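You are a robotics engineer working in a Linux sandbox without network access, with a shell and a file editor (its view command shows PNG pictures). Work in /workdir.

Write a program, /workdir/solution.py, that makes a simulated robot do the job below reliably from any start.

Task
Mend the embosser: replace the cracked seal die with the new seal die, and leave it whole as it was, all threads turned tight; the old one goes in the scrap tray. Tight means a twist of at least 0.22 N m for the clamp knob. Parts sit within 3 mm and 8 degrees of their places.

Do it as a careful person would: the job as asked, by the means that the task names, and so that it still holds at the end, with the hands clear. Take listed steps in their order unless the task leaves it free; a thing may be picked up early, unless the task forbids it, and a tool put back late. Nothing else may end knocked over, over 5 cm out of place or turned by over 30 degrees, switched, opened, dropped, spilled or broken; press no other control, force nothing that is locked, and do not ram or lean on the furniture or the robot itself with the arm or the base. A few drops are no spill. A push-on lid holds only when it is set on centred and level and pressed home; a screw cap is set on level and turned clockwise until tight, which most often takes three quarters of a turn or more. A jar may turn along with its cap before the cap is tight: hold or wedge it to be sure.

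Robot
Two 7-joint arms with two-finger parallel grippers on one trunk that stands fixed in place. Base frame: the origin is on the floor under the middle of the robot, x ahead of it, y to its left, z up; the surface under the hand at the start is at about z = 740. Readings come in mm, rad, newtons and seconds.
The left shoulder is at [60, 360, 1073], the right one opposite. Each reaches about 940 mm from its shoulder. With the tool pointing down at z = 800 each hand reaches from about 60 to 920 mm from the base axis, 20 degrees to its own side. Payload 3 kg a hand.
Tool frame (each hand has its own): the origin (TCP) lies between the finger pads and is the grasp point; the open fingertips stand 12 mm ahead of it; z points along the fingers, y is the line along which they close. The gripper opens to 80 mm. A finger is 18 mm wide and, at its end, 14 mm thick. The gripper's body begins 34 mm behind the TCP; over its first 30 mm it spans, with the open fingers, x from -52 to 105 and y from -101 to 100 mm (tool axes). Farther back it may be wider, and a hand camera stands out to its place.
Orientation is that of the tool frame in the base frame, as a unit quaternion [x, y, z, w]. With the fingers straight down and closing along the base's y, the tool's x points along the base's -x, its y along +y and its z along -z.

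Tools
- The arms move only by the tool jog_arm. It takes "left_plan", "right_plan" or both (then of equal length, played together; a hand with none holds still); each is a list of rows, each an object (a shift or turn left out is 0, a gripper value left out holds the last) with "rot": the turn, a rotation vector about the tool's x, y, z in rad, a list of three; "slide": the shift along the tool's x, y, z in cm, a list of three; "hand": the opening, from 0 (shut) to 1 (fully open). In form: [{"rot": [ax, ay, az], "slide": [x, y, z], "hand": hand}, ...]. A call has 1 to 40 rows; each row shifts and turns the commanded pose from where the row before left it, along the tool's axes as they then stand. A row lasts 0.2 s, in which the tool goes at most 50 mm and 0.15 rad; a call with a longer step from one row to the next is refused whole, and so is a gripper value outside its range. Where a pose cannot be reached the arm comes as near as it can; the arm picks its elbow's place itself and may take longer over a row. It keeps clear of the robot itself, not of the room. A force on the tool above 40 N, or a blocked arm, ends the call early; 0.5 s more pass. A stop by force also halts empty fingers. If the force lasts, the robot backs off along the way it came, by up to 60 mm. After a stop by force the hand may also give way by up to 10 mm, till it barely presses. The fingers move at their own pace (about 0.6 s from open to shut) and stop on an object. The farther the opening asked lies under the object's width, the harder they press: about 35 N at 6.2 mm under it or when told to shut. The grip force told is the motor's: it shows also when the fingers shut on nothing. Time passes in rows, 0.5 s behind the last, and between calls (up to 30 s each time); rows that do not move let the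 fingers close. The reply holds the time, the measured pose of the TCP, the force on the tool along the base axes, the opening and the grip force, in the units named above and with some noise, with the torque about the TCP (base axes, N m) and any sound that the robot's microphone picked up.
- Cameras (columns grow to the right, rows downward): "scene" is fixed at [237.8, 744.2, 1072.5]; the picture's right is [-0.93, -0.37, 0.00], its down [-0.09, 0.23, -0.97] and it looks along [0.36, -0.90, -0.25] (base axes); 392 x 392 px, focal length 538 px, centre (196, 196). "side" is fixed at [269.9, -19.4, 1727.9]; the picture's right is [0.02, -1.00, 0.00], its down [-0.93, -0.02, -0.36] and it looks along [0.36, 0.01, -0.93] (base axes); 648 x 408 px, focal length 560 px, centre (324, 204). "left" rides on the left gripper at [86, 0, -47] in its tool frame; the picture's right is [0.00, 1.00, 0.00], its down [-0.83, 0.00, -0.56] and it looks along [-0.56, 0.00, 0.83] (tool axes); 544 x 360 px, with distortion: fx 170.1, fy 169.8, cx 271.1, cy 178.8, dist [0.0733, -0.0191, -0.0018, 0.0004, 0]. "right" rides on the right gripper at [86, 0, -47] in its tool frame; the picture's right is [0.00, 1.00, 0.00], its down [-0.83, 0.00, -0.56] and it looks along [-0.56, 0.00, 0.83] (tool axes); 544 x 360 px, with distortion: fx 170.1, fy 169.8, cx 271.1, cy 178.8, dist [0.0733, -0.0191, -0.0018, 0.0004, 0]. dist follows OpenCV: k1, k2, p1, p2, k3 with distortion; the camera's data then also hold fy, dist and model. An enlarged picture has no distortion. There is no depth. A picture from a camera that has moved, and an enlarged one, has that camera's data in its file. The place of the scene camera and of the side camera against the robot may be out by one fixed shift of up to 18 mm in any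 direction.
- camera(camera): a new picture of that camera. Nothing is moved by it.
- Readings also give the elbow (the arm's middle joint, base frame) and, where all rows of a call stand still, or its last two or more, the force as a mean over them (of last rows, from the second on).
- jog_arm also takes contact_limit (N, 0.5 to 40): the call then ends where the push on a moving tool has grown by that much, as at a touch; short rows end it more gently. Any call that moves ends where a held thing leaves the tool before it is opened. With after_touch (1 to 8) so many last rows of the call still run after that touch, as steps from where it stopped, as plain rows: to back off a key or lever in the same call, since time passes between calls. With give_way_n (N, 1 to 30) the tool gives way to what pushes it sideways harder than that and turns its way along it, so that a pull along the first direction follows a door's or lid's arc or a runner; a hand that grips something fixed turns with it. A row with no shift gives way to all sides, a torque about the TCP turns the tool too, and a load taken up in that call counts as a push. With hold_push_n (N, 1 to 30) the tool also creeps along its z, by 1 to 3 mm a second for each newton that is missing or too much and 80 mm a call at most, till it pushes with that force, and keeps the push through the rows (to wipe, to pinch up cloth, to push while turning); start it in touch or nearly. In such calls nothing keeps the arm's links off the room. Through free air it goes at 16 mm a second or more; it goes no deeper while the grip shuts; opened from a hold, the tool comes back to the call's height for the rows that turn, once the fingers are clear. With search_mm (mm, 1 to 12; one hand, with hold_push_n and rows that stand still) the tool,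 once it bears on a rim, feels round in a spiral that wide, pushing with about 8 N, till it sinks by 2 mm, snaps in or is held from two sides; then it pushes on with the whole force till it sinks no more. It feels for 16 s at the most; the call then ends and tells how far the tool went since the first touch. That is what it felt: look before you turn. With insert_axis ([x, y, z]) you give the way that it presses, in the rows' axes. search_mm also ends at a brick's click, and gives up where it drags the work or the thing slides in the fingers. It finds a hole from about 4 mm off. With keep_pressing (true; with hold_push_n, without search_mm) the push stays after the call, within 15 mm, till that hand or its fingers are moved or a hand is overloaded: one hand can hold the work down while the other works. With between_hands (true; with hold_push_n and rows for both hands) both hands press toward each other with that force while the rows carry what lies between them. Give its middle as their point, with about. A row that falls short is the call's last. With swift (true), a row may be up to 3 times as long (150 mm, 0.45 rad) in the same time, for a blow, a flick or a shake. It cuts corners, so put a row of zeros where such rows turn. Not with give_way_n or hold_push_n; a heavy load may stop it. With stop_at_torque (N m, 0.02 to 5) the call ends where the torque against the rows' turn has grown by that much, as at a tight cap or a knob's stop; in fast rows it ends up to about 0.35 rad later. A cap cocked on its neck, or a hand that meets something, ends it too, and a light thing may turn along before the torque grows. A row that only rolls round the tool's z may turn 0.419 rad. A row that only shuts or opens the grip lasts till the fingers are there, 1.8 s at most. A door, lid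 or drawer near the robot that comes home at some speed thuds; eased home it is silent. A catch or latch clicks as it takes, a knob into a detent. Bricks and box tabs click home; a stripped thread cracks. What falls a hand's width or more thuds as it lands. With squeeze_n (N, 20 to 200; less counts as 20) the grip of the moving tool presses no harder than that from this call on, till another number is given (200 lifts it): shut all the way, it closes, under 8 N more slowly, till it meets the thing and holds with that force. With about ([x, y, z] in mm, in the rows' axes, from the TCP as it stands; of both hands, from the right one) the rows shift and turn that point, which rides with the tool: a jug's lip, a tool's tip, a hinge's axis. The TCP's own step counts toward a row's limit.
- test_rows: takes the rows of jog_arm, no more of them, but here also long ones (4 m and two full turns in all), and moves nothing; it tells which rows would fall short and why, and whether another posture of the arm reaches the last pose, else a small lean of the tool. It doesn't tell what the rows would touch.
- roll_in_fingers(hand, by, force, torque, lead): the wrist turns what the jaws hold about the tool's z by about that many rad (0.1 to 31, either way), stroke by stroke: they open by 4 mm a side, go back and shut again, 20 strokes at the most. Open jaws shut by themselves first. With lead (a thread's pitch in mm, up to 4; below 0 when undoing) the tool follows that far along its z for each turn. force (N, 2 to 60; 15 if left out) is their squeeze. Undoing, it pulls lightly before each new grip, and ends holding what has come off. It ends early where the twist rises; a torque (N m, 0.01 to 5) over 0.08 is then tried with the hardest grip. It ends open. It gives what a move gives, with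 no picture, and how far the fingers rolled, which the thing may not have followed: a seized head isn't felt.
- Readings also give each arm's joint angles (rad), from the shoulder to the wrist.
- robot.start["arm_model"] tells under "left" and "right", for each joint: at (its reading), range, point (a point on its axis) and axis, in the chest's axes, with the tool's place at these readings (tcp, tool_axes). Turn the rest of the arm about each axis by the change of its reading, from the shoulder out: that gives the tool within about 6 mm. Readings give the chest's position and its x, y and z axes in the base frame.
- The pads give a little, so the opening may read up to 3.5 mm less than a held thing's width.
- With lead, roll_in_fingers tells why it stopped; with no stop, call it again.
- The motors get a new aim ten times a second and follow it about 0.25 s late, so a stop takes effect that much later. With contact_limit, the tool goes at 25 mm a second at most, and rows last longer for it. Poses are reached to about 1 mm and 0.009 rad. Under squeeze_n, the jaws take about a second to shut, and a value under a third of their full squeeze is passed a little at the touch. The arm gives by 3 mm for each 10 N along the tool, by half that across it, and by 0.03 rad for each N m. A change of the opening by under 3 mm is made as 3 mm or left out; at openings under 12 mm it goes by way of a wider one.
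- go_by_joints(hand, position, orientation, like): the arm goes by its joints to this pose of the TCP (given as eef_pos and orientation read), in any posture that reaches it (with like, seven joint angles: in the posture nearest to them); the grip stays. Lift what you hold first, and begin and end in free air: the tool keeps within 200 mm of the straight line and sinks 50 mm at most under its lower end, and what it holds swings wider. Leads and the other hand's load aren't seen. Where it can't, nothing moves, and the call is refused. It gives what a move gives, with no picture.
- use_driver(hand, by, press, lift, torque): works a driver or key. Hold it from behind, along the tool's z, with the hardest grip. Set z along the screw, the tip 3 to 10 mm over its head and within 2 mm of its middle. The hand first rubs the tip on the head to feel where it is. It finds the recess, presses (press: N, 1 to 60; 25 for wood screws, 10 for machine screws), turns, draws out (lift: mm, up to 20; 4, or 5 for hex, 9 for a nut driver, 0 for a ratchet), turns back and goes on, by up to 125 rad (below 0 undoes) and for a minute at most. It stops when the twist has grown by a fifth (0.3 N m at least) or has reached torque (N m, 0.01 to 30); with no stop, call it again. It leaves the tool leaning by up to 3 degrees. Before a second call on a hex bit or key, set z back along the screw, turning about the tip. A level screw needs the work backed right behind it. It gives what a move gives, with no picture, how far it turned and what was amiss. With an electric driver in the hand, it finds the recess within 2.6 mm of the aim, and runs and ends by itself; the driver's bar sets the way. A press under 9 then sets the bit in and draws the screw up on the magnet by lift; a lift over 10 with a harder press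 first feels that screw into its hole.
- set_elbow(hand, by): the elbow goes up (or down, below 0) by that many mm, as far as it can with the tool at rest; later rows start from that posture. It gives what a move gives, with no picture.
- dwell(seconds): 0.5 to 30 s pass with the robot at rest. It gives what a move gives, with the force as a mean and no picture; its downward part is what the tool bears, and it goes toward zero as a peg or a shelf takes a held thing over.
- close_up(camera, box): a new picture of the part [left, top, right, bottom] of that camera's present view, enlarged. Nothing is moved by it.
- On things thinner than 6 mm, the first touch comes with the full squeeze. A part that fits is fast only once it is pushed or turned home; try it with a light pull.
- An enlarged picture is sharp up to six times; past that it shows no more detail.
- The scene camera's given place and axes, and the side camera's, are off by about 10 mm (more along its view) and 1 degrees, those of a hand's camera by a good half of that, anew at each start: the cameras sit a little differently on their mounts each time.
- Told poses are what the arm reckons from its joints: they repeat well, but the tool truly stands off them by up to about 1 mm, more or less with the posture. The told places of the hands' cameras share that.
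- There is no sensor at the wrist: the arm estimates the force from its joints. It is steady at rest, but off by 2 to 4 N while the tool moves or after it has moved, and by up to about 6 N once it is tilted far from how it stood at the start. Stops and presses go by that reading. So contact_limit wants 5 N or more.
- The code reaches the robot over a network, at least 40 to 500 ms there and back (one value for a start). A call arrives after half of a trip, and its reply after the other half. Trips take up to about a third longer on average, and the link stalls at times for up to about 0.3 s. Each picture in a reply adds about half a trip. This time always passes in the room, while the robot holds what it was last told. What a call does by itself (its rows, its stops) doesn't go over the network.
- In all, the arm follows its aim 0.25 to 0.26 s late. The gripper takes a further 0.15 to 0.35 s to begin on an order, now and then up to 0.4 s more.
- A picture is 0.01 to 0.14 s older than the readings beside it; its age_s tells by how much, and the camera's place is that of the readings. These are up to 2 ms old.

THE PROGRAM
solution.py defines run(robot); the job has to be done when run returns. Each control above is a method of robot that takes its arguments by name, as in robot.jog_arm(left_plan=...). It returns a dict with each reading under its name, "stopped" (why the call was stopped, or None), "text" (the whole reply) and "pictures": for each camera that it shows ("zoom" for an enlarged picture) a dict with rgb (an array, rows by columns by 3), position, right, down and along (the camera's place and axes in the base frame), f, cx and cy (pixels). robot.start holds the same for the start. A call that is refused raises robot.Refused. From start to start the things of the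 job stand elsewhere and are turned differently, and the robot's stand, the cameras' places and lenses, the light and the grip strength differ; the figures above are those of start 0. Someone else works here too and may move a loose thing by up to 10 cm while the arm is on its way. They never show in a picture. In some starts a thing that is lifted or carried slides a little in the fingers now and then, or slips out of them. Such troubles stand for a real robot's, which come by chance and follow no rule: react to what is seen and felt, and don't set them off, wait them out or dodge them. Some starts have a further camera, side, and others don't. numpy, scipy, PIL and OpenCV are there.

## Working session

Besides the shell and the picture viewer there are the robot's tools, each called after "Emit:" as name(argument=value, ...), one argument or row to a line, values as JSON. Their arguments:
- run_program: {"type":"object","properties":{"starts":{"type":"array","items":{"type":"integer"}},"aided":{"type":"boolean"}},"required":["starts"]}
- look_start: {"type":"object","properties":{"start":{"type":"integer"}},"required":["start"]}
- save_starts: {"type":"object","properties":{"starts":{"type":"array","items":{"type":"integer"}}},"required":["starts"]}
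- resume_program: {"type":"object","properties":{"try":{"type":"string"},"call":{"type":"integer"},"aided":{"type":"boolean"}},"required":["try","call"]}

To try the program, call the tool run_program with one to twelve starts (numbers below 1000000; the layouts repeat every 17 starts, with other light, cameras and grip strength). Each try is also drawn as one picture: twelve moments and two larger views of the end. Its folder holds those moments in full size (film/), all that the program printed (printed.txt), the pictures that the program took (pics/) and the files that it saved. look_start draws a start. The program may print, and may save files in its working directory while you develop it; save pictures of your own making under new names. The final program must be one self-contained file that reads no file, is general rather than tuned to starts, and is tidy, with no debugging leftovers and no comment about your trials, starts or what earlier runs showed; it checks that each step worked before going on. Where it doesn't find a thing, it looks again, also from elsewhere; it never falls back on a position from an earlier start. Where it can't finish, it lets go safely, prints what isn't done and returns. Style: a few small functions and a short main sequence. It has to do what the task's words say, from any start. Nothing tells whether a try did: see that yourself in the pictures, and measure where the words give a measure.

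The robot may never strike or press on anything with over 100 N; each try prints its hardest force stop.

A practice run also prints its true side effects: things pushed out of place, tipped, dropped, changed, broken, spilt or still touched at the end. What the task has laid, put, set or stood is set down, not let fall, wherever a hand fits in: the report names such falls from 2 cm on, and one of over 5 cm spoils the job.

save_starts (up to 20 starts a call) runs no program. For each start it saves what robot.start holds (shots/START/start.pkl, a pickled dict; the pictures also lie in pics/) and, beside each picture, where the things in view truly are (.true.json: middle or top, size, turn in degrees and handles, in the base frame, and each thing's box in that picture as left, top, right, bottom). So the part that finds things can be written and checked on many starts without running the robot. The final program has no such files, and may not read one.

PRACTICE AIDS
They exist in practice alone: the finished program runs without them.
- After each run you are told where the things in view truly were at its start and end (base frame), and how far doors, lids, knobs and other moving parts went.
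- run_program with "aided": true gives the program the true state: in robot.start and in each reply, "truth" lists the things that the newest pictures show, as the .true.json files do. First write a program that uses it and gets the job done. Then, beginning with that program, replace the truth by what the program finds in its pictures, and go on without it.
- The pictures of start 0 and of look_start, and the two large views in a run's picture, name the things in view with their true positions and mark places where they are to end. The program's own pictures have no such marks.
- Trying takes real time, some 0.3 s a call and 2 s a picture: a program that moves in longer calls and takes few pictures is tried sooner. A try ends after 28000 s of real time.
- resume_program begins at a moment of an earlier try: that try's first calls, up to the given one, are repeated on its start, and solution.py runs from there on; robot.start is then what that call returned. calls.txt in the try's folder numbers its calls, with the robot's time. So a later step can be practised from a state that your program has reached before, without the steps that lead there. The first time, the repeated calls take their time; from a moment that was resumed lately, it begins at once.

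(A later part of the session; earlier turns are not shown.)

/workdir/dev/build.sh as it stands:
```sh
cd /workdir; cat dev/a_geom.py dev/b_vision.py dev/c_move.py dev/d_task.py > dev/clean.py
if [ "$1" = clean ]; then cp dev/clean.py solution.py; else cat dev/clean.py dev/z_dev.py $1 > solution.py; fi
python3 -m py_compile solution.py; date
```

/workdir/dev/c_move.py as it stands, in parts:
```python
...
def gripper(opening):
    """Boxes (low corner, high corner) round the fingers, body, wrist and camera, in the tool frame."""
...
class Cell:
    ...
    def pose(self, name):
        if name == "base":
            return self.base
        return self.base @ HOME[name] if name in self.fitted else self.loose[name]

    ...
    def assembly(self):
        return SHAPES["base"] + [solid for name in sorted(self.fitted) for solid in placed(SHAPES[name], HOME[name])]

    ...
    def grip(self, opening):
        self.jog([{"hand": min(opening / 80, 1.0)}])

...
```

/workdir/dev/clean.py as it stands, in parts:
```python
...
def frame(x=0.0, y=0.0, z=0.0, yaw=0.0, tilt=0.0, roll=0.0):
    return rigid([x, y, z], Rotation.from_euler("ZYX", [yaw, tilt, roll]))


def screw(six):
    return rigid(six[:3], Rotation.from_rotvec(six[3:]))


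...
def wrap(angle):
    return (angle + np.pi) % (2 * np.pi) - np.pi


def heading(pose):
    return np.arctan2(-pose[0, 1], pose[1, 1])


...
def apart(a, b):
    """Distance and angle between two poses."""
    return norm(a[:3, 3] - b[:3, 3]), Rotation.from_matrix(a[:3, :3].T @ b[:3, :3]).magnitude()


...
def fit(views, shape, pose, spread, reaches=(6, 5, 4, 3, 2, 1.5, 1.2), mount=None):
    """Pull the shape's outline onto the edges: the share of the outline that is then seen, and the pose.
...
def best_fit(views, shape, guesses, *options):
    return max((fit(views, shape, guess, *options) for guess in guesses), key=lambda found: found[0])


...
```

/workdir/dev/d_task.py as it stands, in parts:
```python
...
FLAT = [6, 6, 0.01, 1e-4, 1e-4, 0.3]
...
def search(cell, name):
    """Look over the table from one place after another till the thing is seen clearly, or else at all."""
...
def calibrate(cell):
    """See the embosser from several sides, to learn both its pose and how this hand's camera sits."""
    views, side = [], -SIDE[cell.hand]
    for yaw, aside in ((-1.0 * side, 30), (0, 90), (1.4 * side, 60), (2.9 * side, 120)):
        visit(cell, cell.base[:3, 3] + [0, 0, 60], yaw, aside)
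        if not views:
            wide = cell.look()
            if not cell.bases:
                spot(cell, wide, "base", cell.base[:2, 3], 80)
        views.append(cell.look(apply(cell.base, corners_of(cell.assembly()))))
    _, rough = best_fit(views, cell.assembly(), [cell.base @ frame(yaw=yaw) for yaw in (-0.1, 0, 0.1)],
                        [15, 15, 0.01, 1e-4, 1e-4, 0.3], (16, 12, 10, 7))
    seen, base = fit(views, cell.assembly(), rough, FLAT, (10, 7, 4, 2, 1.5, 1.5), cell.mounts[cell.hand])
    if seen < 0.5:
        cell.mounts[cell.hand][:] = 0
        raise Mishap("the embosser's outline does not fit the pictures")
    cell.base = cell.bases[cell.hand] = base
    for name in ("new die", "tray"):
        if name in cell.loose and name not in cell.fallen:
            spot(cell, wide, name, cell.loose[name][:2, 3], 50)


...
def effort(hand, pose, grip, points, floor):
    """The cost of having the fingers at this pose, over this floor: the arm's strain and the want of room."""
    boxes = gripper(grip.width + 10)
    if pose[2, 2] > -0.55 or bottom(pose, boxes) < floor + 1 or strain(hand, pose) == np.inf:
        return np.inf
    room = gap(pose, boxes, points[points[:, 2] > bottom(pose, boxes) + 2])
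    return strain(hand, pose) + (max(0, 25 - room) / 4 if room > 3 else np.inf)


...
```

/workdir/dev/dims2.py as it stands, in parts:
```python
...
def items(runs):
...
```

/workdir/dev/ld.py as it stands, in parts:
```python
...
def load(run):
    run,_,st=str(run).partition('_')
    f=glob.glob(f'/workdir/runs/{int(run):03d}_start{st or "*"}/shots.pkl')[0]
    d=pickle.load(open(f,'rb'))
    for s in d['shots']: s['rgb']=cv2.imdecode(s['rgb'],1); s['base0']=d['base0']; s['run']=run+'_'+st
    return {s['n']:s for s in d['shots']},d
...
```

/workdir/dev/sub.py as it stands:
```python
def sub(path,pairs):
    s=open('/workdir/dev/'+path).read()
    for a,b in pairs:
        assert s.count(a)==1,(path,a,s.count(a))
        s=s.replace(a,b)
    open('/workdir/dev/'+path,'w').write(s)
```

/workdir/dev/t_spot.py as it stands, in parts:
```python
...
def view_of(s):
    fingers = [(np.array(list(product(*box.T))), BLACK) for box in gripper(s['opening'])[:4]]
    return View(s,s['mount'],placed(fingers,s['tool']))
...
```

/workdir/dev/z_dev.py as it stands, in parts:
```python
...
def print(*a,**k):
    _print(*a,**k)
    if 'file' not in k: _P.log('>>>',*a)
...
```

```bash
cd /workdir && cat dev/lg.sh; sed -n 40,125p runs/031_start16/log.txt | cut -c1-200; grep -h "calibrate [lr]" runs/*/log.txt | grep -v '<' | cut -c1-200 | tail -70
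```

```text
# usage: lg.sh run start from to  (call numbers)
f=$(ls -d /workdir/runs/$(printf %03d $1)_start$2)/log.txt
awk -v a=${3:-0} -v b=${4:-9999} '/^[0-9]+ /{n=$1} n>=a&&n<=b' $f | grep -v '^  File\|^    [a-z~]\|^     *[~^]' | sed -e "s/'contact_limit'/cl/; s/ jog_//; s/ (right hand)//; s/ (left hand)//; s/n row .*: the force on the tool changed by as much as was asked/TOUCH/; s/hand out of reach, approached as far as the arm can/OOR/; s/, / /g; s/  */ /g" | cut -c1-${5:-220}
28 jog_ t237 r 1  [439.1, -10.0, 759.9] yaw -180 F [0.4, -1.8, 1.4] Mz 0.17 op 45.6 0.0 q 0.2 0.6 0.5 -1.9  
29 jog_ t239 r 5  [437.8, -10.0, 819.5] yaw -180 F [-0.1, 1.1, -1.0] Mz -0.19 op 45.6 0.1 q 0.1 0.5 0.6 -2.0  
30 close_up right < measure g
   measure True [1.0] knob at [439.4  -9.9 740. ] ypr [ 0.4  0.  -0. ] ERR [ 0.4 -0.9  0. ] -0.1 0.1s
   route head table -> table right grip w28 grasp yaw 180 lean 0 goal [ 561. -220.  740.] yaw 0 lean 0 0.1s
   route head table -> table right grip w28 grasp yaw 180 lean 0 goal [ 561. -220.  740.] yaw 0 lean 0 0.1s
31 jog_ t241 r 1  [437.9, -9.6, 819.4] yaw -180 F [-0.1, 1.2, -0.9] Mz -0.19 op 38.6 0.1 q 0.1 0.5 0.6 -2.0  
32 jog_ t242 r 2  [437.9, -9.7, 889.7] yaw -180 F [-0.3, -1.1, -0.8] Mz -0.13 op 38.6 0.1 q -0.0 0.3 0.8 -2.2  
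33 jog_ t244 r 6  [636.3, 49.7, 891.1] yaw -180 F [-0.5, 1.9, -0.4] Mz -0.05 op 38.6 0.0 q 0.2 0.8 0.6 -2.3  
34 jog_ t245 r 1  [635.6, 49.9, 882.3] yaw -180 F [1.0, 1.4, 0.0] Mz -0.07 op 38.6 0.0 q 0.2 0.8 0.6 -2.3  
35 jog_ t246 r 3  [635.4, 48.9, 843.2] yaw -180 F [0.1, -1.4, -0.1] Mz 0.12 op 38.6 0.0 q 0.2 0.9 0.6 -2.2  
36 jog_ t249 r 8 {'contact_limit': 7} [634.9, 49.6, 821.9] yaw -180 F [0.1, -1.0, -0.1] Mz 0.0 op 38.6 0.0 q 0.2 0.9 0.5 -2.2  
37 jog_ t250 r 1  [635.3, 49.7, 821.7] yaw -180 F [-0.8, -1.6, -0.1] Mz 0.06 op 28.0 44.4 q 0.2 0.9 0.5 -2.2  
38 jog_ t253 r 13  [634.8, 50.0, 897.2] yaw -180 F [0.9, 1.1, -6.9] Mz -0.09 op 28.0 43.8 q 0.2 0.8 0.6 -2.3  
   route head table -> table right grip w28 grasp yaw 180 lean 0 goal [ 561. -220.  740.] yaw 0 lean 0 0.1s
39 jog_ t254 r 1  [635.2, 50.0, 899.9] yaw -180 F [0.6, 1.0, -5.9] Mz -0.09 op 28.0 43.7 q 0.2 0.8 0.6 -2.3  
40 jog_ t258 r 12  [565.7, -220.1, 899.1] yaw -180 F [-0.1, 1.1, -5.4] Mz -0.15 op 28.0 44.0 q -0.4 0.3 0.7 -2.7  
41 jog_ t259 r 4  [566.7, -220.3, 801.7] yaw 180 F [1.2, 1.2, -3.9] Mz 0.0 op 28.0 44.0 q -0.3 0.5 0.5 -2.5  
42 close_up right < inspect_load inspect_load
   load [0.82, 0.8, 0.77] EXPECT head at [ 560.8 -220.3  760. ] ypr [-0.2 -0.   0.1] ERR [-0.2 -0.3 -0. ] -0.2 
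        FIT head at [ 561.7 -220.8  760.4] ypr [-0.1 -0.7 -0.1] ERR [ 0.7 -0.8  0.4] -0.1
43 jog_ t261 r 2  [567.0, -219.5, 787.7] yaw -180 F [0.1, -0.4, -4.0] Mz 0.06 op 28.0 44.1 q -0.3 0.5 0.5 -2.5  
44 jog_ t262 r 3 {'contact_limit': 6} [566.9, -219.2, 782.2] yaw 180 F [-1.8, -0.9, 3.0] Mz 0.08 op 28.0 44.2 q -0.3 0.6 0.5 -2.5  
45 jog_ t264 r 1  [566.9, -219.1, 782.3] yaw 180 F [1.0, 0.0, -0.3] Mz 0.0 op 39.0 0.0 q -0.3 0.6 0.5 -2.5  
46 jog_ t265 r 5  [565.7, -219.2, 840.8] yaw 180 F [0.7, -0.4, -2.1] Mz -0.14 op 39.0 0.0 q -0.4 0.4 0.6 -2.6  
47 close_up right < measure g
   measure True [0.86] head at [ 560.8 -219.5  740. ] ypr [-0.1 -0.   0. ] ERR [-0.2 -0.5  0. ] -0.1 0.1s
   route old die tray -> tray left grip w41 grasp yaw -0 lean 0 goal [615. 340. 744.] yaw -30 lean 0 0.3s
48 jog_ t268 r 7  [566.4, -219.2, 969.8] yaw 180 F [0.0, 0.6, -2.5] Mz -0.08 op 39.0 0.0 q -0.5 0.1 0.8 -2.8  
49 jog_ t274 r 23  [560.5, -500.4, 979.9] yaw -0 F [-0.6, -0.6, -2.6] Mz -0.09 op 39.0 0.0 q -0.7 0.0 0.4 -0.3  
50 jog_ t276 l 11  [660.4, 96.5, 901.1] yaw 57 F [-0.8, -0.4, -0.3] Mz 0.06 op 80.0 0.1 q 0.4 0.5 0.0 1.4  
51 camera left < calibrate g
52 close_up left < calibrate g
53 jog_ t280 l 8  [624.5, 49.8, 900.0] yaw -0 F [1.7, 0.5, -0.7] Mz 0.04 op 80.0 0.1 q 0.3 0.5 0.2 0.6  
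54 close_up left < calibrate g
55 jog_ t283 l 11  [633.8, 23.9, 900.4] yaw -80 F [0.5, -0.2, -3.1] Mz -0.03 op 80.0 0.1 q 0.1 0.6 0.4 -0.7  
56 close_up left < calibrate g
57 jog_ t286 l 11  [663.4, 58.3, 899.8] yaw -166 F [-0.7, -0.2, -1.4] Mz -0.03 op 80.0 0.1 q -0.1 0.7 0.7 -2.1  
58 close_up left < calibrate g
>>> Trying again: the embosser's outline does not fit the pictures
59 jog_ t288 l 1  [663.2, 57.9, 900.0] yaw -166 F [-0.7, -0.5, -1.5] Mz -0.03 op 80.0 0.1 q -0.1 0.7 0.7 -2.1  
   route old die tray -> tray left grip w41 grasp yaw -0 lean 0 goal [615. 340. 744.] yaw -30 lean 0 0.2s
60 jog_ t295 l 28  [659.4, 97.0, 899.8] yaw 57 F [1.3, -1.5, -2.0] Mz 0.19 op 80.0 0.2 q 0.4 0.5 0.0 1.4  
61 camera left < calibrate g
62 close_up left < calibrate g
63 jog_ t298 l 8  [625.3, 49.6, 899.6] yaw 0 F [-0.4, -0.9, -1.1] Mz 0.09 op 80.0 0.0 q 0.3 0.5 0.2 0.6  
64 close_up left < calibrate g
65 jog_ t301 l 11  [633.8, 23.8, 900.2] yaw -81 F [-0.3, 0.8, -0.7] Mz 0.04 op 80.0 0.0 q 0.2 0.6 0.4 -0.7  
66 close_up left < calibrate g
67 jog_ t304 l 11  [662.7, 57.1, 899.8] yaw -166 F [0.0, -1.2, -2.1] Mz 0.02 op 80.0 0.1 q -0.1 0.7 0.7 -2.1  
68 close_up left < calibrate g
>>> Trying again: the embosser's outline does not fit the pictures
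69 jog_ t306 l 1  [662.6, 57.1, 899.9] yaw -166 F [0.0, -1.1, -2.0] Mz 0.01 op 80.0 0.1 q -0.1 0.7 0.7 -2.1  
   route old die tray -> tray left grip w41 grasp yaw -0 lean 0 goal [615. 340. 744.] yaw -30 lean 0 0.2s
70 jog_ t312 l 25  [678.5, 76.0, 900.2] yaw 28 F [-0.2, -0.6, -2.7] Mz -0.12 op 80.0 0.2 q 0.4 0.6 0.1 0.9  
71 camera left < calibrate g
72 close_up left < calibrate g
73 jog_ t314 l 4  [625.4, 50.0, 899.9] yaw -0 F [0.9, 1.0, -0.5] Mz -0.03 op 80.0 0.0 q 0.3 0.5 0.2 0.6  
74 close_up left < calibrate g
75 jog_ t317 l 10  [633.7, 23.4, 899.0] yaw -80 F [-0.2, 1.3, -3.1] Mz -0.12 op 80.0 0.1 q 0.2 0.6 0.4 -0.7  
76 close_up left < calibrate g
77 jog_ t321 l 11  [662.7, 57.7, 900.2] yaw -166 F [-0.8, -1.4, -1.8] Mz -0.04 op 80.0 0.0 q -0.1 0.7 0.7 -2.1  
78 close_up left < calibrate g
>>> Trying again: the embosser's outline does not fit the pictures
79 jog_ t322 l 1  [662.6, 57.5, 900.2] yaw -166 F [-0.4, -1.2, -1.8] Mz -0.01 op 80.0 0.0 q -0.1 0.7 0.7 -2.1  
   route old die tray -> tray left grip w41 grasp yaw -0 lean 0 goal [615. 340. 744.] yaw -30 lean 0 0.2s
80 jog_ t329 l 28  [659.6, 97.6, 900.2] yaw 57 F [0.7, -0.3, -0.8] Mz 0.16 op 80.0 0.1 q 0.4 0.5 -0.0 1.4  
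81 camera left < calibrate g
82 close_up left < calibrate g
83 jog_ t332 l 8  [625.3, 48.9, 900.5] yaw -1 F [0.5, -1.3, -1.7] Mz 0.04 op 80.0 0.1 q 0.4 0.5 0.2 0.6  
84 close_up left < calibrate g
85 jog_ t335 l 10  [634.3, 23.9, 899.8] yaw -80 F [-0.2, -0.2, -3.9] Mz -0.03 op 80.0 0.0 q 0.2 0.6 0.4 -0.7  
86 close_up left < calibrate g
87 jog_ t339 l 11  [662.9, 58.1, 940.3] yaw -166 F [-1.2, 0.5, -0.8] Mz 0.06 op 80.0 0.0 q -0.1 0.6 0.7 -2.2  
88 close_up left < calibrate g
>>> Trying again: the embosser's outline does not fit the pictures
89 jog_ t340 l 1  [663.0, 58.0, 940.3] yaw -166 F [-1.3, 0.5, -0.9] Mz 0.05 op 80.0 0.0 q -0.1 0.6 0.7 -2.2  
   route old die tray -> tray left grip w41 grasp yaw -0 lean 0 goal [615. 340. 744.] yaw -30 lean 0 0.2s
90 jog_ t347 l 28  [659.3, 96.8, 980.1] yaw 58 F [1.1, 0.8, -2.8] Mz -0.03 op 80.0 0.1 q 0.4 0.4 0.1 1.4  
91 camera left < calibrate g
92 close_up left < calibrate g
93 jog_ t349 l 4  [626.4, 47.7, 900.3] yaw 30 F [-0.8, 0.2, -2.1] Mz 0.07 op 80.0 0.0 q 0.4 0.5 0.2 1.1  
94 close_up left < calibrate g
95 jog_ t353 l 14  [633.9, 24.2, 939.1] yaw -80 F [-0.1, 0.5, 0.4] Mz -0.08 op 80.0 0.2 q 0.1 0.6 0.5 -0.7  
96 close_up left < calibrate g
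97 jog_ t357 l 11  [662.2, 57.5, 899.9] yaw -167 F [0.2, -0.9, -1.4] Mz 0.02 op 80.0 0.0 q -0.1 0.7 0.7 -2.1  
   calibrate right [0.13, 0.13, 0.13, 0.82] base at [629.8 -50.1 740. ] ypr [-0.2 -0.  -0. ] ERR [-0.2 -0.1  0. ] -0.2 tilt 0 [ 2.1 -3.4  0.3] [ 0.27 -0.2   0.32] 1.0s
   calibrate left [0.21, 0.21, 0.2, 0.82] base at [630.3 -50.3 740. ] ypr [ 0.1 -0.  -0. ] ERR [ 0.3 -0.3  0. ] 0.1 tilt 0 [ 1.3 -0.7  7. ] [ 0.27  0.48 -0.39] 0.9s
   calibrate right [0.16, 0.14, 0.14, 0.81] base at [679.6 -49.8 740. ] ypr [ 0.1 -0.  -0. ] ERR [-0.4  0.2  0. ] 0.1 tilt 0 [ 3.1 -0.3 -2.4] [0.69 0.25 0.18] 0.9s
   calibrate left [0.11, 0.12, 0.13, 0.86] base at [680.8 -49.5 740. ] ypr [ 0.1 -0.  -0. ] ERR [ 0.8  0.5 -0. ] 0.1 tilt 0 [1.4 2.8 2.3] [ 0.22  0.66 -0.39] 1.0s
   calibrate right [0.12, 0.13, 0.13, 0.73] base at [7.3e+02 4.0e-01 7.4e+02] ypr [-0.4 -0.  -0. ] ERR [-0.   0.4  0. ] -0.4 tilt 0 [ 1.6 -2.3 -3.8] [-0.1   0.09  0.8 ] 1.0s
   calibrate left [0.08, 0.1, 0.08, 0.9] base at [ 7.298e+02 -4.000e-01  7.400e+02] ypr [ 0.5 -0.  -0. ] ERR [-0.2 -0.4  0. ] 0.5 tilt 0 [ 7.8  1.7 -5.5] [-0.72  0.37 -0.71] 0.9s
   calibrate right [0.06, 0.03, 0.05, 0.79] base at [6.793e+02 1.000e-01 7.400e+02] ypr [-0.  0. -0.] ERR [-0.7  0.1 -0. ] -0.0 tilt 0 [ 0.3 -6.   4.6] [-0.41 -0.19 -0.09] 0.9s
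   calibrate left [0.12, 0.13, 0.09, 0.85] base at [6.802e+02 5.000e-01 7.400e+02] ypr [0. 0. 0.] ERR [0.2 0.5 0. ] 0.0 tilt 0 [ 8.3 -1.7  8. ] [ 0.66 -0.13  0.43] 0.9s
   calibrate right [0.14, 0.1, 0.09, 0.81] base at [ 629.7 -150.1  740. ] ypr [-0.2  0.   0. ] ERR [-0.3 -0.1  0. ] -0.2 tilt 0 [-2.4 -2.  -0.1] [ 0.34 -0.26 -0.06] 1.0s
   calibrate right [0.12, 0.13, 0.13, 0.83] base at [679.8 -50.1 740. ] ypr [-0. -0.  0.] ERR [-0.2 -0.1  0. ] -0.0 tilt 0 [-3.6 -3.5 -0.7] [-0.1   0.48 -0.73] 0.9s
   calibrate left [0.28, 0.28, 0.27, 0.81] base at [679.9 -50.4 740. ] ypr [ 0.1 -0.   0. ] ERR [-0.1 -0.4 -0. ] 0.1 tilt 0 [-2.1  0.6 -4.7] [-0.31  0.25  0.11] 0.9s
   calibrate right [0.09, 0.07, 0.07, 0.85] base at [729.7 -50.4 740. ] ypr [ 0.3 -0.  -0. ] ERR [-0.3 -0.4  0. ] 0.3 tilt 0 [-1.4  1.3 11.2] [ 0.08 -0.09 -0.6 ] 1.0s
   calibrate left [0.12, 0.12, 0.12, 0.85] base at [729.5 -50.7 740. ] ypr [-0.1 -0.  -0. ] ERR [-0.5 -0.7  0. ] -0.1 tilt 0 [-4.9  2.6 -9.3] [ 0.29 -0.39  0.1 ] 0.9s
   calibrate right [0.1, 0.1, 0.09, 0.79] base at [729.9 -50.1 740. ] ypr [ 0.1 -0.   0. ] ERR [-0.1 -0.1 -0. ] 0.1 tilt 0 [-3.6  1.3 -6.6] [-0.39 -0.61 -0.03] 1.0s
   calibrate left [0.18, 0.18, 0.17, 0.86] base at [730.2 -50.2 740. ] ypr [ 0.2 -0.   0. ] ERR [ 0.2 -0.2 -0. ] 0.2 tilt 0 [ 1.1 -1.2  8.7] [-0.87  0.34 -0.48] 0.8s
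   calibrate right [0.21, 0.21, 0.2, 0.83] base at [580.1 -50.6 740. ] ypr [-0.3 -0.  -0. ] ERR [ 0.1 -0.6 -0. ] -0.3 tilt 0 [-0.6  4.5 -5.7] [ 0.25 -0.08  0.41] 0.9s
   calibrate left [0.18, 0.18, 0.18, 0.84] base at [580.5 -50.3 740. ] ypr [-0.1 -0.  -0. ] ERR [ 0.5 -0.3 -0. ] -0.1 tilt 0 [-0.4  1.6  1.5] [-0.74 -0.02  0.39] 0.9s
   calibrate right [0.14, 0.15, 0.15, 0.8] base at [ 730.4 -100.   740. ] ypr [-0.2 -0.   0. ] ERR [ 0.4  0.  -0. ] -0.2 tilt 0 [-2.  -1.2 -3.3] [-0.76 -0.8   0.29] 1.0s
   calibrate right [0.08, 0.16, 0.17, 0.79] base at [ 729.9 -150.   740. ] ypr [ 0. -0. -0.] ERR [-0.1  0.   0. ] 0.0 tilt 0 [-4.3 -5.6 -3.5] [ 0.53  0.12 -0.06] 1.0s
   calibrate left [0.22, 0.23, 0.24, 0.86] base at [ 730.4 -150.1  740. ] ypr [ 0.2 -0.  -0. ] ERR [ 0.4 -0.1 -0. ] 0.2 tilt 0 [-1.9  2.9  4.4] [0.17 0.37 0.02] 0.8s
   calibrate right [] base at [629.6 -49.5 740. ] ypr [ 0.1 -0.  -0. ] ERR [-0.4  0.5 -0. ] 0.1 [ 4.4  4.1 -0.1] [ 0.15 -0.13 -0.03] 2.1s
   calibrate left [] base at [630.4 -50.  740. ] ypr [ 0. -0. -0.] ERR [ 0.4 -0.  -0. ] 0.0 [-3.   1.9  4.2] [ 0.46 -0.25  0.19] 1.1s
   calibrate right [] base at [ 730.  -100.3  740. ] ypr [-0.1 -0.  -0. ] ERR [ 0.  -0.3 -0. ] -0.1 [ 3.3  1.1 -4.1] [-0.04  0.55 -0.01] 1.9s
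   calibrate left [] base at [729.7 -99.7 740. ] ypr [-0.1 -0.  -0. ] ERR [-0.3  0.3 -0. ] -0.1 [ -8.8   0.2 -14. ] [ 0.04 -0.71  0.33] 1.2s
   calibrate right [] base at [629.8 -50.2 740. ] ypr [ 0.3 -0.   0. ] ERR [-0.2 -0.2 -0. ] 0.3 [-1.2  1.  -2.5] [-0.12  0.14 -0.11] 2.0s
   calibrate left [] base at [629.9 -50.3 740. ] ypr [-0. -0.  0.] ERR [-0.1 -0.3 -0. ] -0.0 [-7.1  0.3 -6. ] [ 0.15 -0.11  0.3 ] 1.3s
   calibrate right [] base at [ 6.803e+02 -4.000e-01  7.400e+02] ypr [-0.1  0.  -0. ] ERR [ 0.3 -0.4  0. ] -0.1 [ 4.3 -5.2  1.8] [-0.39  0.05  0.61] 2.1s
   calibrate left [] base at [ 6.803e+02 -7.000e-01  7.400e+02] ypr [ 0.1  0.  -0. ] ERR [ 0.3 -0.7  0. ] 0.1 [ -0.4   0.9 -13.9] [0.02 0.29 0.21] 1.1s
   calibrate right [] base at [629.8 -50.2 740. ] ypr [ 0.2 -0.   0. ] ERR [-0.2 -0.2 -0. ] 0.2 [-1.2  1.  -2.8] [-0.22  0.11 -0.05] 2.1s
   calibrate left [] base at [630.3 -50.3 740. ] ypr [ 0.3 -0.   0. ] ERR [ 0.3 -0.3 -0. ] 0.3 [-7.2 -0.2 -5.9] [ 0.04 -0.06  0.14] 1.1s
   calibrate right [] base at [ 6.803e+02 -4.000e-01  7.400e+02] ypr [-0.2  0.  -0. ] ERR [ 0.3 -0.4  0. ] -0.2 [ 4.4 -5.2  1.5] [-0.37  0.01  0.65] 1.9s
   calibrate left [] base at [ 6.803e+02 -7.000e-01  7.400e+02] ypr [ 0.1  0.  -0. ] ERR [ 0.3 -0.7  0. ] 0.1 [ -0.4   0.7 -13.9] [-0.03  0.28  0.2 ] 1.2s
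   calibrate right [] base at [680.7 -50.3 740. ] ypr [0.1 0.  0. ] ERR [ 0.7 -0.3  0. ] 0.1 [-2.1 -2.  -3. ] [ 0.03  0.46 -0.03] 2.0s
   calibrate left [] base at [680.4 -48.9 740. ] ypr [ 0.1 -0.  -0. ] ERR [0.4 1.1 0. ] 0.1 [-4.8 -2.5 -5.1] [ 0.31 -0.38 -0.17] 1.2s
   calibrate right [] base at [679.9 -49.9 740. ] ypr [ 0. -0.  0.] ERR [-0.1  0.1  0. ] 0.0 [-1.6 -4.4  4.1] [-0.28  0.02 -0.11] 1.7s
   calibrate left [] base at [680.4 -49.8 740. ] ypr [0.3 0.  0. ] ERR [0.4 0.2 0. ] 0.3 [ 2.1 -1.6 -4.9] [ 0.22 -0.4  -0.01] 1.1s
   calibrate left [] base at [ 7.303e+02 -1.000e-01  7.400e+02] ypr [ 0.2 -0.   0. ] ERR [ 0.3 -0.1  0. ] 0.2 [-4.4  0.6 -2.3] [ 0.03  0.03 -0.16] 1.8s
   calibrate right [] base at [729.9   0.  740. ] ypr [-0.3 -0.   0. ] ERR [-0.1  0.   0. ] -0.3 [  1.9  -5.5 -13.7] [ 0.02 -0.35  0.42] 1.1s
   calibrate right [] base at [ 629.7 -149.8  740. ] ypr [-0.1 -0.  -0. ] ERR [-0.3  0.2 -0. ] -0.1 [-1.7  3.2 -3.5] [0.02 0.68 0.55] 1.6s
   calibrate left [] base at [ 630.3 -149.7  740. ] ypr [ 0.1 -0.  -0. ] ERR [ 0.3  0.3 -0. ] 0.1 [-3.6  3.1 -6.9] [0.08 0.49 0.53] 1.1s
   calibrate right [] base at [729.8 -49.7 740. ] ypr [-0.1  0.   0. ] ERR [-0.2  0.3  0. ] -0.1 [ 8.1 -1.   2. ] [ 0.19 -0.33 -0.22] 1.7s
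   calibrate left [] base at [730.2 -49.7 740. ] ypr [0.2 0.  0. ] ERR [0.2 0.3 0. ] 0.2 [-4.7 -3.2  5.5] [-0.45 -0.6   0.46] 1.3s
   calibrate right [] base at [579.7 -49.5 740. ] ypr [-0.1  0.  -0. ] ERR [-0.3  0.5  0. ] -0.1 [ 0.4 -0.2  2.1] [0.15 0.14 0.3 ] 1.7s
   calibrate left [] base at [579.6 -50.2 740. ] ypr [-0.2  0.  -0. ] ERR [-0.4 -0.2  0. ] -0.2 [-1.   0.9  1.5] [-0.08 -0.09  0.52] 1.0s
   calibrate right [] base at [729.8 -99.8 740. ] ypr [-0.  0.  0.] ERR [-0.2  0.2  0. ] -0.0 [-2.5 -3.   1.2] [ 0.14 -0.44 -0.27] 1.7s
   calibrate left [] base at [ 730.  -100.4  740. ] ypr [-0.4  0.   0. ] ERR [-0.  -0.4 -0. ] -0.4 [-1.7  4.1 -7.8] [-0.54  0.19 -0.01] 1.3s
   calibrate right [] base at [679.9 -49.9 740. ] ypr [ 0. -0.  0.] ERR [-0.1  0.1  0. ] 0.0 [-1.6 -4.5  4.1] [-0.26  0.04 -0.11] 1.9s
   calibrate left [] base at [680.2 -49.9 740. ] ypr [ 0.2 -0.   0. ] ERR [0.2 0.1 0. ] 0.2 [ 2.1 -1.6 -4.9] [ 0.22 -0.47  0.03] 1.1s
   calibrate right [] base at [ 730.1 -149.9  740. ] ypr [-0.2 -0.  -0. ] ERR [0.1 0.1 0. ] -0.2 [-0.4 -7.1 15.9] [ 0.01 -0.03  0.29] 1.7s
   calibrate left [] base at [ 730.5 -150.9  740. ] ypr [ 0.1 -0.  -0. ] ERR [ 0.5 -0.9  0. ] 0.1 [ 2.1 -2.6 -7. ] [-0.54  0.29 -0.07] 0.9s
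   calibrate right [] base at [ 579.9 -149.9  740. ] ypr [ 0.2  0.  -0. ] ERR [-0.1  0.1  0. ] 0.2 [1.2 0.8 9.9] [-0.12  0.08 -0.41] 1.8s
   calibrate left [] base at [ 580.5 -149.3  740. ] ypr [-0.2 -0.  -0. ] ERR [ 0.5  0.7 -0. ] -0.2 [3.5 2.3 3.5] [ 0.19 -0.23  0.53] 0.9s
   calibrate right [] base at [ 629.4 -149.8  740. ] ypr [ 0.2  0.  -0. ] ERR [-0.6  0.2 -0. ] 0.2 [-1.9  3.3 -3.4] [0.06 0.82 0.33] 1.9s
   calibrate left [] base at [ 630.4 -149.8  740. ] ypr [ 0.4 -0.  -0. ] ERR [ 0.4  0.2 -0. ] 0.4 [-3.5  2.3 -7. ] [-0.13  0.57  0.26] 1.0s
   calibrate right [] base at [729.8 -49.7 740. ] ypr [-0.2  0.   0. ] ERR [-0.2  0.3  0. ] -0.2 [ 8.1 -0.9  2.1] [ 0.18 -0.31 -0.2 ] 1.9s
   calibrate left [] base at [730.1 -49.8 740. ] ypr [-0.  0.  0.] ERR [0.1 0.2 0. ] -0.0 [-4.1 -3.4  5.5] [-0.47 -0.81  0.66] 0.9s
   calibrate right [] base at [579.6 -49.5 740. ] ypr [-0.1  0.  -0. ] ERR [-0.4  0.5  0. ] -0.1 [ 0.4 -0.2  2.1] [0.17 0.16 0.27] 1.8s
   calibrate left [] base at [579.8 -50.1 740. ] ypr [-0.  0. -0.] ERR [-0.2 -0.1  0. ] -0.0 [-0.8  0.5  1.4] [-0.23 -0.06  0.4 ] 1.0s
   calibrate right [] base at [ 730.8 -100.9  740. ] ypr [-0.3 -0.   0. ] ERR [ 0.8 -0.9  0. ] -0.3 [ 5.  -0.3  1.9] [ 0.44  0.12 -0.08] 1.9s
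   calibrate left [] base at [730.1 -99.6 740. ] ypr [ 0.1 -0.   0. ] ERR [0.1 0.4 0. ] 0.1 [ 1.9 -3.3  5.3] [-0.7  -0.12 -0.34] 1.1s
   calibrate right [] base at [680.1 -50.3 740. ] ypr [ 0. -0.  0.] ERR [ 0.1 -0.3  0. ] 0.0 [-3.2 -8.6  2.7] [ 0.04  0.4  -0.15] 1.8s
   calibrate left [] base at [680.1 -50.4 740. ] ypr [ 0.1 -0.   0. ] ERR [ 0.1 -0.4 -0. ] 0.1 [ 2.7  1.9 -1.6] [ 0.08 -0.52 -0.39] 1.1s
   calibrate right [] base at [6.303e+02 1.000e-01 7.400e+02] ypr [-0.4 -0.   0. ] ERR [0.3 0.1 0. ] -0.4 [ 6.   0.2 -1.3] [ 0.61  0.08 -0.14] 1.9s
   calibrate left [] base at [ 6.302e+02 -2.000e-01  7.400e+02] ypr [-0. -0.  0.] ERR [ 0.2 -0.2 -0. ] -0.0 [-2.2 -0.   6.7] [-0.34 -0.1   0.49] 1.0s
   calibrate right [] base at [629.6 -49.5 740. ] ypr [ 0. -0. -0.] ERR [-0.4  0.5 -0. ] 0.0 [ 4.5  4.3 -0.3] [ 0.14 -0.16  0.06] 1.9s
   calibrate left [] base at [629.8 -49.8 740. ] ypr [-0.1 -0.  -0. ] ERR [-0.2  0.2 -0. ] -0.1 [-3.3  2.7  4.7] [ 0.81 -0.14  0.21] 1.1s
   calibrate right [] base at [629.4  49.6 740. ] ypr [ 0.2 -0.  -0. ] ERR [-0.6 -0.4 -0. ] 0.2 [-1.2  1.5  0.2] [ 0.51  0.47 -0.05] 1.8s
   calibrate left [] base at [630.1  50.  740. ] ypr [-0.2 -0.  -0. ] ERR [ 0.1  0.  -0. ] -0.2 [-6.7  4.6 11.5] [-0.5  -0.39  0.14] 1.1s
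   calibrate right [] base at [729.9 -50.7 740. ] ypr [-0.1  0.  -0. ] ERR [-0.1 -0.7  0. ] -0.1 [ 0.7 -1.1  6.9] [0.07 0.43 0.98] 2.0s
   calibrate left [] base at [729.9 -49.7 740. ] ypr [-0.3  0.  -0. ] ERR [-0.1  0.3  0. ] -0.3 [-1.5 -2.4  1.1] [-0.3   0.17  0.23] 1.1s
```

```bash
cd /workdir && cat > dev/t_cal0.py <<'E'
import sys; sys.path.insert(0,'/workdir/dev')
from t_spot import *
G=[]
for f in sorted(glob.glob('/workdir/runs/02[2-7]_*/shots.pkl')+glob.glob('/workdir/runs/031_*/shots.pkl')):
    m=re.search(r'/0(\d+)_start(\d+)',f)
    try: S,d=load(m[1]+'_'+m[2])
    except Exception as e: print(f,e); continue
    cur=[]; grp=[]
    ns=sorted(S)
    for n in ns:
        s=S[n]
        if 'calibrate' in s['stack'][-3:] :
            if 'dist' in s: cur=[s]
            elif cur:
                cur.append(s)
                if len(cur)==5: grp.append(cur); cur=[]
    for g in grp:
        later=[S[n] for n in ns if n>g[-1]['n'] and S[n]['hand']==g[0]['hand'] and S[n]['mount'].any()]
        if not later: continue
        key=(m[2],g[0]['hand'])
        if key in [x['key'] for x in G] and m[1]!='31': continue
        G.append(dict(key=key,run=m[1],shots=[{k:s[k] for k in s if k not in('truth',)} for s in g],mount=later[0]['mount'],base=later[0]['base'],first=g[0]['n']<12))
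print(len(G)); pickle.dump(G,open('/tmp/cal.pkl','wb'))
M=np.array([g['mount'] for g in G]); print(M.mean(0),M.std(0))
for g in G: print(g['key'],g['run'],g['first'],np.round(g['mount'][:3],1),np.round((g['shots'][1]['base']-g['base'])[:3,3],1),np.round(np.degrees(wrap(heading(g['shots'][1]['base'])-heading(g['base'])))))
E
python3 dev/t_cal0.py
```

```text
43
[-1.12857638e+00  1.96331302e-01  1.21863706e+00 -8.06608506e-04
 -9.47273267e-04  2.12547601e-03] [4.07101026e+00 3.35507911e+00 7.15519668e+00 6.07432021e-03
 5.92258936e-03 5.18922254e-03]
('15', 'right') 23 True [ 4.4  4.1 -0.1] [-3.8  0.2  0. ] -0.0
('15', 'left') 23 False [-3.   1.9  4.2] [-0.7  0.5  0. ] 0.0
('28', 'right') 23 True [ 3.3  1.1 -4.1] [-3.6 -2.3  0. ] 0.0
('28', 'left') 23 False [ -8.8   0.2 -14. ] [ 0.3 -0.5  0. ] -0.0
('0', 'right') 24 True [-1.2  1.  -2.5] [ 4.3 -1.3  0. ] -0.0
('0', 'left') 24 False [-7.1  0.3 -6. ] [-0.1  0.1 -0. ] 0.0
('3', 'right') 24 True [ 4.3 -5.2  1.8] [-1.7 -6.3 -0. ] 0.0
('3', 'left') 24 False [ -0.4   0.9 -13.9] [-0.   0.3  0. ] -0.0
('5', 'right') 25 True [-2.1 -2.  -3. ] [ 4.4 -3.2 -0. ] -0.0
('5', 'left') 25 False [-4.8 -2.5 -5.1] [ 0.2 -1.4  0. ] 0.0
('1', 'right') 26 True [-1.6 -4.4  4.1] [ 4.2 -1.3 -0. ] -0.0
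('1', 'left') 26 False [ 2.1 -1.6 -4.9] [-0.5 -0.1 -0. ] -0.0
('2', 'left') 26 True [-4.4  0.6 -2.3] [-2.1  4.6 -0. ] -0.0
('2', 'right') 26 False [  1.9  -5.5 -13.7] [ 0.3 -0.1  0. ] 0.0
('4', 'right') 26 True [-1.7  3.2 -3.5] [2.5 0.5 0. ] 0.0
('4', 'left') 26 False [-3.6  3.1 -6.9] [-0.6 -0.1  0. ] -0.0
('6', 'right') 26 True [ 8.1 -1.   2. ] [-2.9 -4.9 -0. ] 0.0
('6', 'left') 26 False [-4.7 -3.2  5.5] [-0.4  0.  -0. ] -0.0
('8', 'right') 26 True [ 0.4 -0.2  2.1] [-1.5 -0.1 -0. ] 0.0
('8', 'left') 26 False [-1.   0.9  1.5] [0.1 0.6 0. ] 0.0
('9', 'right') 26 True [-2.5 -3.   1.2] [ 5.5  0.6 -0. ] 0.0
('9', 'left') 26 False [-1.7  4.1 -7.8] [-0.2  0.6  0. ] 0.0
('10', 'right') 27 True [-0.4 -7.1 15.9] [-0.1 -5.8 -0. ] 0.0
('10', 'left') 27 False [ 2.1 -2.6 -7. ] [-0.4  1.  -0. ] -0.0
('12', 'right') 27 True [1.2 0.8 9.9] [-2.2  4.1 -0. ] -0.0
('12', 'left') 27 False [3.5 2.3 3.5] [-0.5 -0.6  0. ] 0.0
('11', 'right') 31 True [ 5.  -0.3  1.9] [-1.9 -4.1 -0. ] 0.0
('11', 'left') 31 False [ 1.9 -3.3  5.3] [ 0.7 -1.3 -0. ] -0.0
('13', 'right') 31 True [-3.2 -8.6  2.7] [ 7.7 -4.8 -0. ] -0.0
('13', 'left') 31 False [ 2.7  1.9 -1.6] [0.1 0.1 0. ] -0.0
('14', 'right') 31 True [ 6.   0.2 -1.3] [-0.8 -6.2 -0. ] 0.0
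('14', 'left') 31 False [-2.2 -0.   6.7] [0.1 0.3 0. ] -0.0
('15', 'right') 31 True [ 4.5  4.3 -0.3] [-3.9  0.2  0. ] -0.0
('15', 'left') 31 False [-3.3  2.7  4.7] [-0.2  0.3  0. ] 0.0
('16', 'right') 31 True [-1.2  1.5  0.2] [ 2.5 -1.1  0. ] -0.0
('16', 'left') 31 False [-6.7  4.6 11.5] [-0.7 -0.4  0. ] 0.0
('16', 'left') 31 False [-6.7  4.6 11.5] [-0.7 -0.4  0. ] 0.0
('16', 'left') 31 False [-6.7  4.6 11.5] [-0.7 -0.4  0. ] 0.0
('16', 'left') 31 False [-6.7  4.6 11.5] [-0.7 -0.4  0. ] 0.0
('16', 'left') 31 False [-6.7  4.6 11.5] [-0.7 -0.4  0. ] 0.0
('16', 'left') 31 False [-6.7  4.6 11.5] [-0.7 -0.4  0. ] 0.0
('7', 'right') 31 True [ 0.7 -1.1  6.9] [-2.8 -0.6 -0. ] 0.0
('7', 'left') 31 False [-1.5 -2.4  1.1] [ 0.1 -1.  -0. ] 0.0
```

```bash
cd /workdir && cat > dev/t_cal.py <<'E'
import sys; sys.path.insert(0,'/workdir/dev')
from t_spot import *
G=pickle.load(open('/tmp/cal.pkl','rb'))
def old(views,shape,base,mount):
    _, rough = best_fit(views, shape, [base @ frame(yaw=yaw) for yaw in (-0.1, 0, 0.1)],[15, 15, 0.01, 1e-4, 1e-4, 0.3], (16, 12, 10, 7))
    return fit(views, shape, rough, FLAT, (10, 7, 4, 2, 1.5, 1.5), mount)
def A(views,shape,base,mount):
    return fit(views, shape, base, [15, 15, 0.01, 1e-4, 1e-4, 0.3], (20,16,12,10,8,6,4,2,1.5,1.5), mount)
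def B(views,shape,base,mount):
    return fit(views, shape, base, FLAT, (16,16,14,12,10,8,6,4,2,1.5,1.5), mount)
def D(views,shape,base,mount):
    return fit(views, shape, base, [8, 8, 0.01, 1e-4, 1e-4, 0.05], (24,20,16,14,12,10,8,6,4,2,1.5,1.5), mount)
algs={k:globals()[k] for k in sys.argv[2:]}
k=float(sys.argv[1]); rng=np.random.default_rng(1); res={a:[] for a in algs}
for g in G:
    S=g['shots'][1:]; shape=assembly(S[0]['fitted'])
    err=g['mount'] if k==0 else k*rng.normal(size=6)*[3.7,3.7,7,.006,.006,.006]
    views=[view_of(dict(s,mount=np.zeros(6))) for s in S]
    mount=np.zeros(6)
    for v in views: v.told=v.told@screw(g['mount'])@inv(screw(err)); v.mount=mount
    base=S[0]['base'] if not g['first'] or k==0 else g['base']@frame(*rng.normal(size=2)*5*k,0,rng.normal()*0.03)
    line=[]
    for a,f in algs.items():
        mount[:]=0; t=time.time(); seen,b=f(views,shape,base,mount)
        e=apart(b,g['base'])[0]; res[a].append((seen>0.5 and e<1.5, seen>0.5 and e>=1.5)); line.append('%s %.2f %.1f'%(a,seen,e))
    if not all(r[-1][0] for r in res.values()): print(g['key'],g['first'],np.round(err[:3],1),line,flush=True)
for a in algs: print(a,np.sum(res[a],0),len(G))
E
(python3 dev/t_cal.py 0 old A B D > /tmp/c0.txt &  python3 dev/t_cal.py 1.7 old A B D > /tmp/c1.txt; wait); cat /tmp/c0.txt /tmp/c1.txt
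```

```text
('16', 'left') False [-6.7  4.6 11.5] ['old 0.18 1.4', 'A 0.87 0.2', 'B 0.87 0.2', 'D 0.87 0.2']
('16', 'left') False [-6.7  4.6 11.5] ['old 0.38 11.3', 'A 0.87 0.1', 'B 0.87 0.1', 'D 0.87 0.1']
('16', 'left') False [-6.7  4.6 11.5] ['old 0.43 10.4', 'A 0.89 0.2', 'B 0.88 0.2', 'D 0.89 0.2']
('16', 'left') False [-6.7  4.6 11.5] ['old 0.38 11.0', 'A 0.86 0.2', 'B 0.86 0.2', 'D 0.86 0.1']
('16', 'left') False [-6.7  4.6 11.5] ['old 0.32 5.7', 'A 0.91 0.1', 'B 0.91 0.1', 'D 0.91 0.1']
old [38  0] 43
A [43  0] 43
B [43  0] 43
D [43  0] 43
('0', 'right') True [13.3 -7.  -4.5] ['old 0.36 15.6', 'A 0.36 8.9', 'B 0.36 8.9', 'D 0.83 0.1']
('6', 'right') True [  9.6  -9.6 -29.3] ['old 0.09 16.6', 'A 0.78 0.0', 'B 0.78 0.0', 'D 0.78 0.0']
('11', 'right') True [-10.2   7.    2. ] ['old 0.18 10.7', 'A 0.81 0.0', 'B 0.64 0.3', 'D 0.81 0.0']
old [40  0] 43
A [42  0] 43
B [42  0] 43
D [43  0] 43
```

```bash
cd /workdir && python3 - <<'E'
s=open('dev/t_cal.py').read()
s=s.replace("algs={","""def E(views,shape,base,mount):
    return fit(views, shape, base, [8, 8, 0.01, 1e-4, 1e-4, 0.05], (30,27,24,20,16,14,12,10,8,6,4,2,1.5,1.5), mount)
def F(views,shape,base,mount):
    for first in (24,34,14):
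        r=fit(views, shape, base, [8, 8, 0.01, 1e-4, 1e-4, 0.1], np.r_[np.linspace(first,6,8),4,3,2,1.5,1.5], mount)
        if r[0]>0.7: break
    return r
algs={""")
s=s.replace("default_rng(1)","default_rng(int(k*10))")
open('dev/t_cal.py','w').write(s)
E
(python3 dev/t_cal.py 2.2 D E F > /tmp/c0.txt &  python3 dev/t_cal.py 2.8 D E F > /tmp/c1.txt; wait); cat /tmp/c0.txt /tmp/c1.txt
```

```text
('12', 'right') True [ -5.7  -7.8 -23.1] ['D 0.46 7.4', 'E 0.86 0.0', 'F 0.86 0.0']
D [42  0] 43
E [43  0] 43
F [43  0] 43
('10', 'right') True [23.1  5.5 -8.5] ['D 0.28 29.0', 'E 0.29 20.3', 'F 0.28 32.7']
('16', 'left') False [-30.4 -21.3 -12.5] ['D 0.08 4.6', 'E 0.88 0.1', 'F 0.88 0.1']
D [41  0] 43
E [42  0] 43
F [42  0] 43
```

```bash
cd /workdir && python3 - <<'E'
import sys; sys.path.insert(0,'dev')
from sub import sub
sub('d_task.py',[('''    _, rough = best_fit(views, cell.assembly(), [cell.base @ frame(yaw=yaw) for yaw in (-0.1, 0, 0.1)],
                        [15, 15, 0.01, 1e-4, 1e-4, 0.3], (16, 12, 10, 7))
    seen, base = fit(views, cell.assembly(), rough, FLAT, (10, 7, 4, 2, 1.5, 1.5), cell.mounts[cell.hand])
    if seen < 0.5:
''','''    seen, base = fit(views, cell.assembly(), cell.base, [8, 8, 0.01, 1e-4, 1e-4, 0.1],
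                     (30, 27, 24, 20, 16, 14, 12, 10, 8, 6, 4, 2, 1.5, 1.5), cell.mounts[cell.hand])
    if seen < 0.6:
'''),
('''    boxes = gripper(grip.width + 10)
    if pose[2, 2]''','''    boxes = np.r_[gripper(grip.width + 10), gripper(grip.width - 4)[:2]]
    if pose[2, 2]''')])
E
sed -i 's/\[8, 8, 0.01, 1e-4, 1e-4, 0.05\], (30/[8, 8, 0.01, 1e-4, 1e-4, 0.1], (30/' dev/t_cal.py
bash dev/build.sh; (python3 dev/t_cal.py 0 E > /tmp/c0.txt; python3 dev/t_cal.py 1.5 E >> /tmp/c0.txt) & python3 dev/t_plan.py | tail -30; wait; cat /tmp/c0.txt; grep -n ">>>" runs/031_start15/log.txt | head -30
```

```text
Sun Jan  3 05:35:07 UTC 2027
0 [630. -50.] k>ta R(530,80)[3/0] h>ta R(591,-340)[2/0] o>tr L(625,230)[2/2] n>em L(590,-50)[0/2] h>em R(630,-50)[0/2] k>em R(670,-50)[0/0] 1s
1 [680. -50.] k>ta R(560,80)[3/0] h>ta R(561,-220)[2/0] o>tr L(675,230)[2/2] n>ta R(467,-10)[8/1] slant 8/8 g0 lean 0 n>em R(640,-50)[1/1] h>em R(680,-50)[0/2] k>em R(720,-50)[0/0] 1s
2 [730.   0.] k>ta R(560,50)[6/0] h>ta R(531,-100)[3/0] o>tr L(725,280)[2/2] n>em L(690,0)[0/2] h>em L(730,0)[0/3] k>em L(770,0)[0/3] 1s
3 [680.   0.] k>ta R(560,-130)[3/0] h>ta R(501,199)[2/0] o>tr L(675,280)[2/2] n>em R(640,0)[0/1] h>em R(680,0)[0/2] k>em R(720,0)[0/0] 1s
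4 [ 630. -150.] k>ta R(500,-10)[3/0] h>ta R(441,109)[2/0] o>tr R(625,130)[2/2] n>em R(590,-150)[1/2] h>em R(630,-150)[0/2] k>em R(670,-150)[0/0] 1s
5 [680. -50.] k>ta R(560,80)[3/0] h>ta R(471,-40)[2/0] o>tr L(675,230)[2/2] n>em L(640,-50)[1/2] h>em L(680,-50)[0/2] k>em R(720,-50)[0/0] 1s
6 [730. -50.] k>ta R(620,80)[5/0] h>ta R(561,-190)[2/0] o>tr L(725,230)[2/2] n>em R(690,-50)[0/2] h>em R(730,-50)[0/2] k>em R(770,-50)[0/1] 1s
7 [730. -50.] k>ta R(620,80)[5/0] h>ta R(501,-40)[2/0] o>tr L(725,230)[2/2] n>em R(690,-50)[0/2] h>em R(730,-50)[0/2] k>em R(770,-50)[0/1] 1s
8 [580. -50.] k>ta R(650,80)[3/0] h>ta R(561,-310)[2/0] o>tr L(575,230)[2/2] n>em R(540,-50)[1/2] h>em R(580,-50)[0/2] k>em R(620,-50)[0/0] 1s
9 [ 730. -100.] k>ta R(590,20)[3/0] h>ta R(501,-100)[2/0] o>tr L(725,180)[4/2] n>em R(690,-100)[1/2] h>em R(730,-100)[0/2] k>em R(770,-100)[0/0] 1s
10 [ 730. -150.] k>ta R(620,-10)[3/0] h>ta R(471,-40)[2/0] o>ta R(557,110)[2/0] o>tr L(725,130)[0/2] n>em R(690,-150)[3/1] h>em R(730,-150)[0/2] k>em R(770,-150)[0/0] 2s
11 [ 730. -100.] k>ta R(590,20)[3/0] h>ta R(501,-100)[2/0] o>tr L(725,180)[4/2] n>em L(690,-100)[1/4] h>em R(730,-100)[0/2] k>em R(770,-100)[0/0] 1s
12 [ 580. -150.] k>ta R(680,-10)[3/0] h>ta R(531,-340)[2/0] o>tr R(575,130)[2/2] n>em R(540,-150)[0/2] h>em R(580,-150)[0/2] k>em R(620,-150)[0/0] 1s
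13 [680. -50.] k>ta R(560,80)[3/0] h>ta R(471,-40)[2/0] o>tr L(675,230)[2/2] n>em R(640,-50)[0/2] h>em R(680,-50)[0/2] k>em R(720,-50)[0/0] 1s
14 [630.   0.] k>ta R(530,140)[3/0] h>ta R(651,-190)[2/0] o>tr L(625,280)[2/2] n>em L(590,0)[0/2] h>em R(630,0)[0/2] k>em R(670,0)[0/0] 1s
15 [630. -50.] k>ta R(530,80)[3/0] h>ta R(531,-220)[2/0] o>tr L(625,230)[2/2] n>em R(590,-50)[0/2] h>em R(630,-50)[0/2] k>em R(670,-50)[0/0] 1s
16 [630.  50.] k>ta R(440,-10)[3/0] h>ta R(561,-220)[2/0] o>tr L(625,330)[2/2] n>em L(590,50)[0/2] h>em R(630,50)[0/2] k>em R(670,50)[0/0] 1s
E [43  0] 43
E [43  0] 43
39:>>> Trying again: test drop of the knob on the way to the table
68:>>> Trying again: the knob slipped out of the fingers
287:>>> Trying again: the knob could not be measured
516:>>> Trying again: the knob could not be measured
760:>>> Trying again: the knob could not be measured
1014:>>> Trying again: the knob could not be measured
1271:>>> Trying again: the knob could not be measured
1524:>>> Trying again: the knob could not be measured
1772:>>> Trying again: the knob could not be measured
2024:>>> Trying again: the knob could not be measured
2278:>>> Trying again: the knob could not be measured
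2279:>>> Stopped: the knob could not be brought to the table. Not done: knob to the table, head to the table, old die to the tray, new die to the embosser, head to the embosser, knob to the embosser
```

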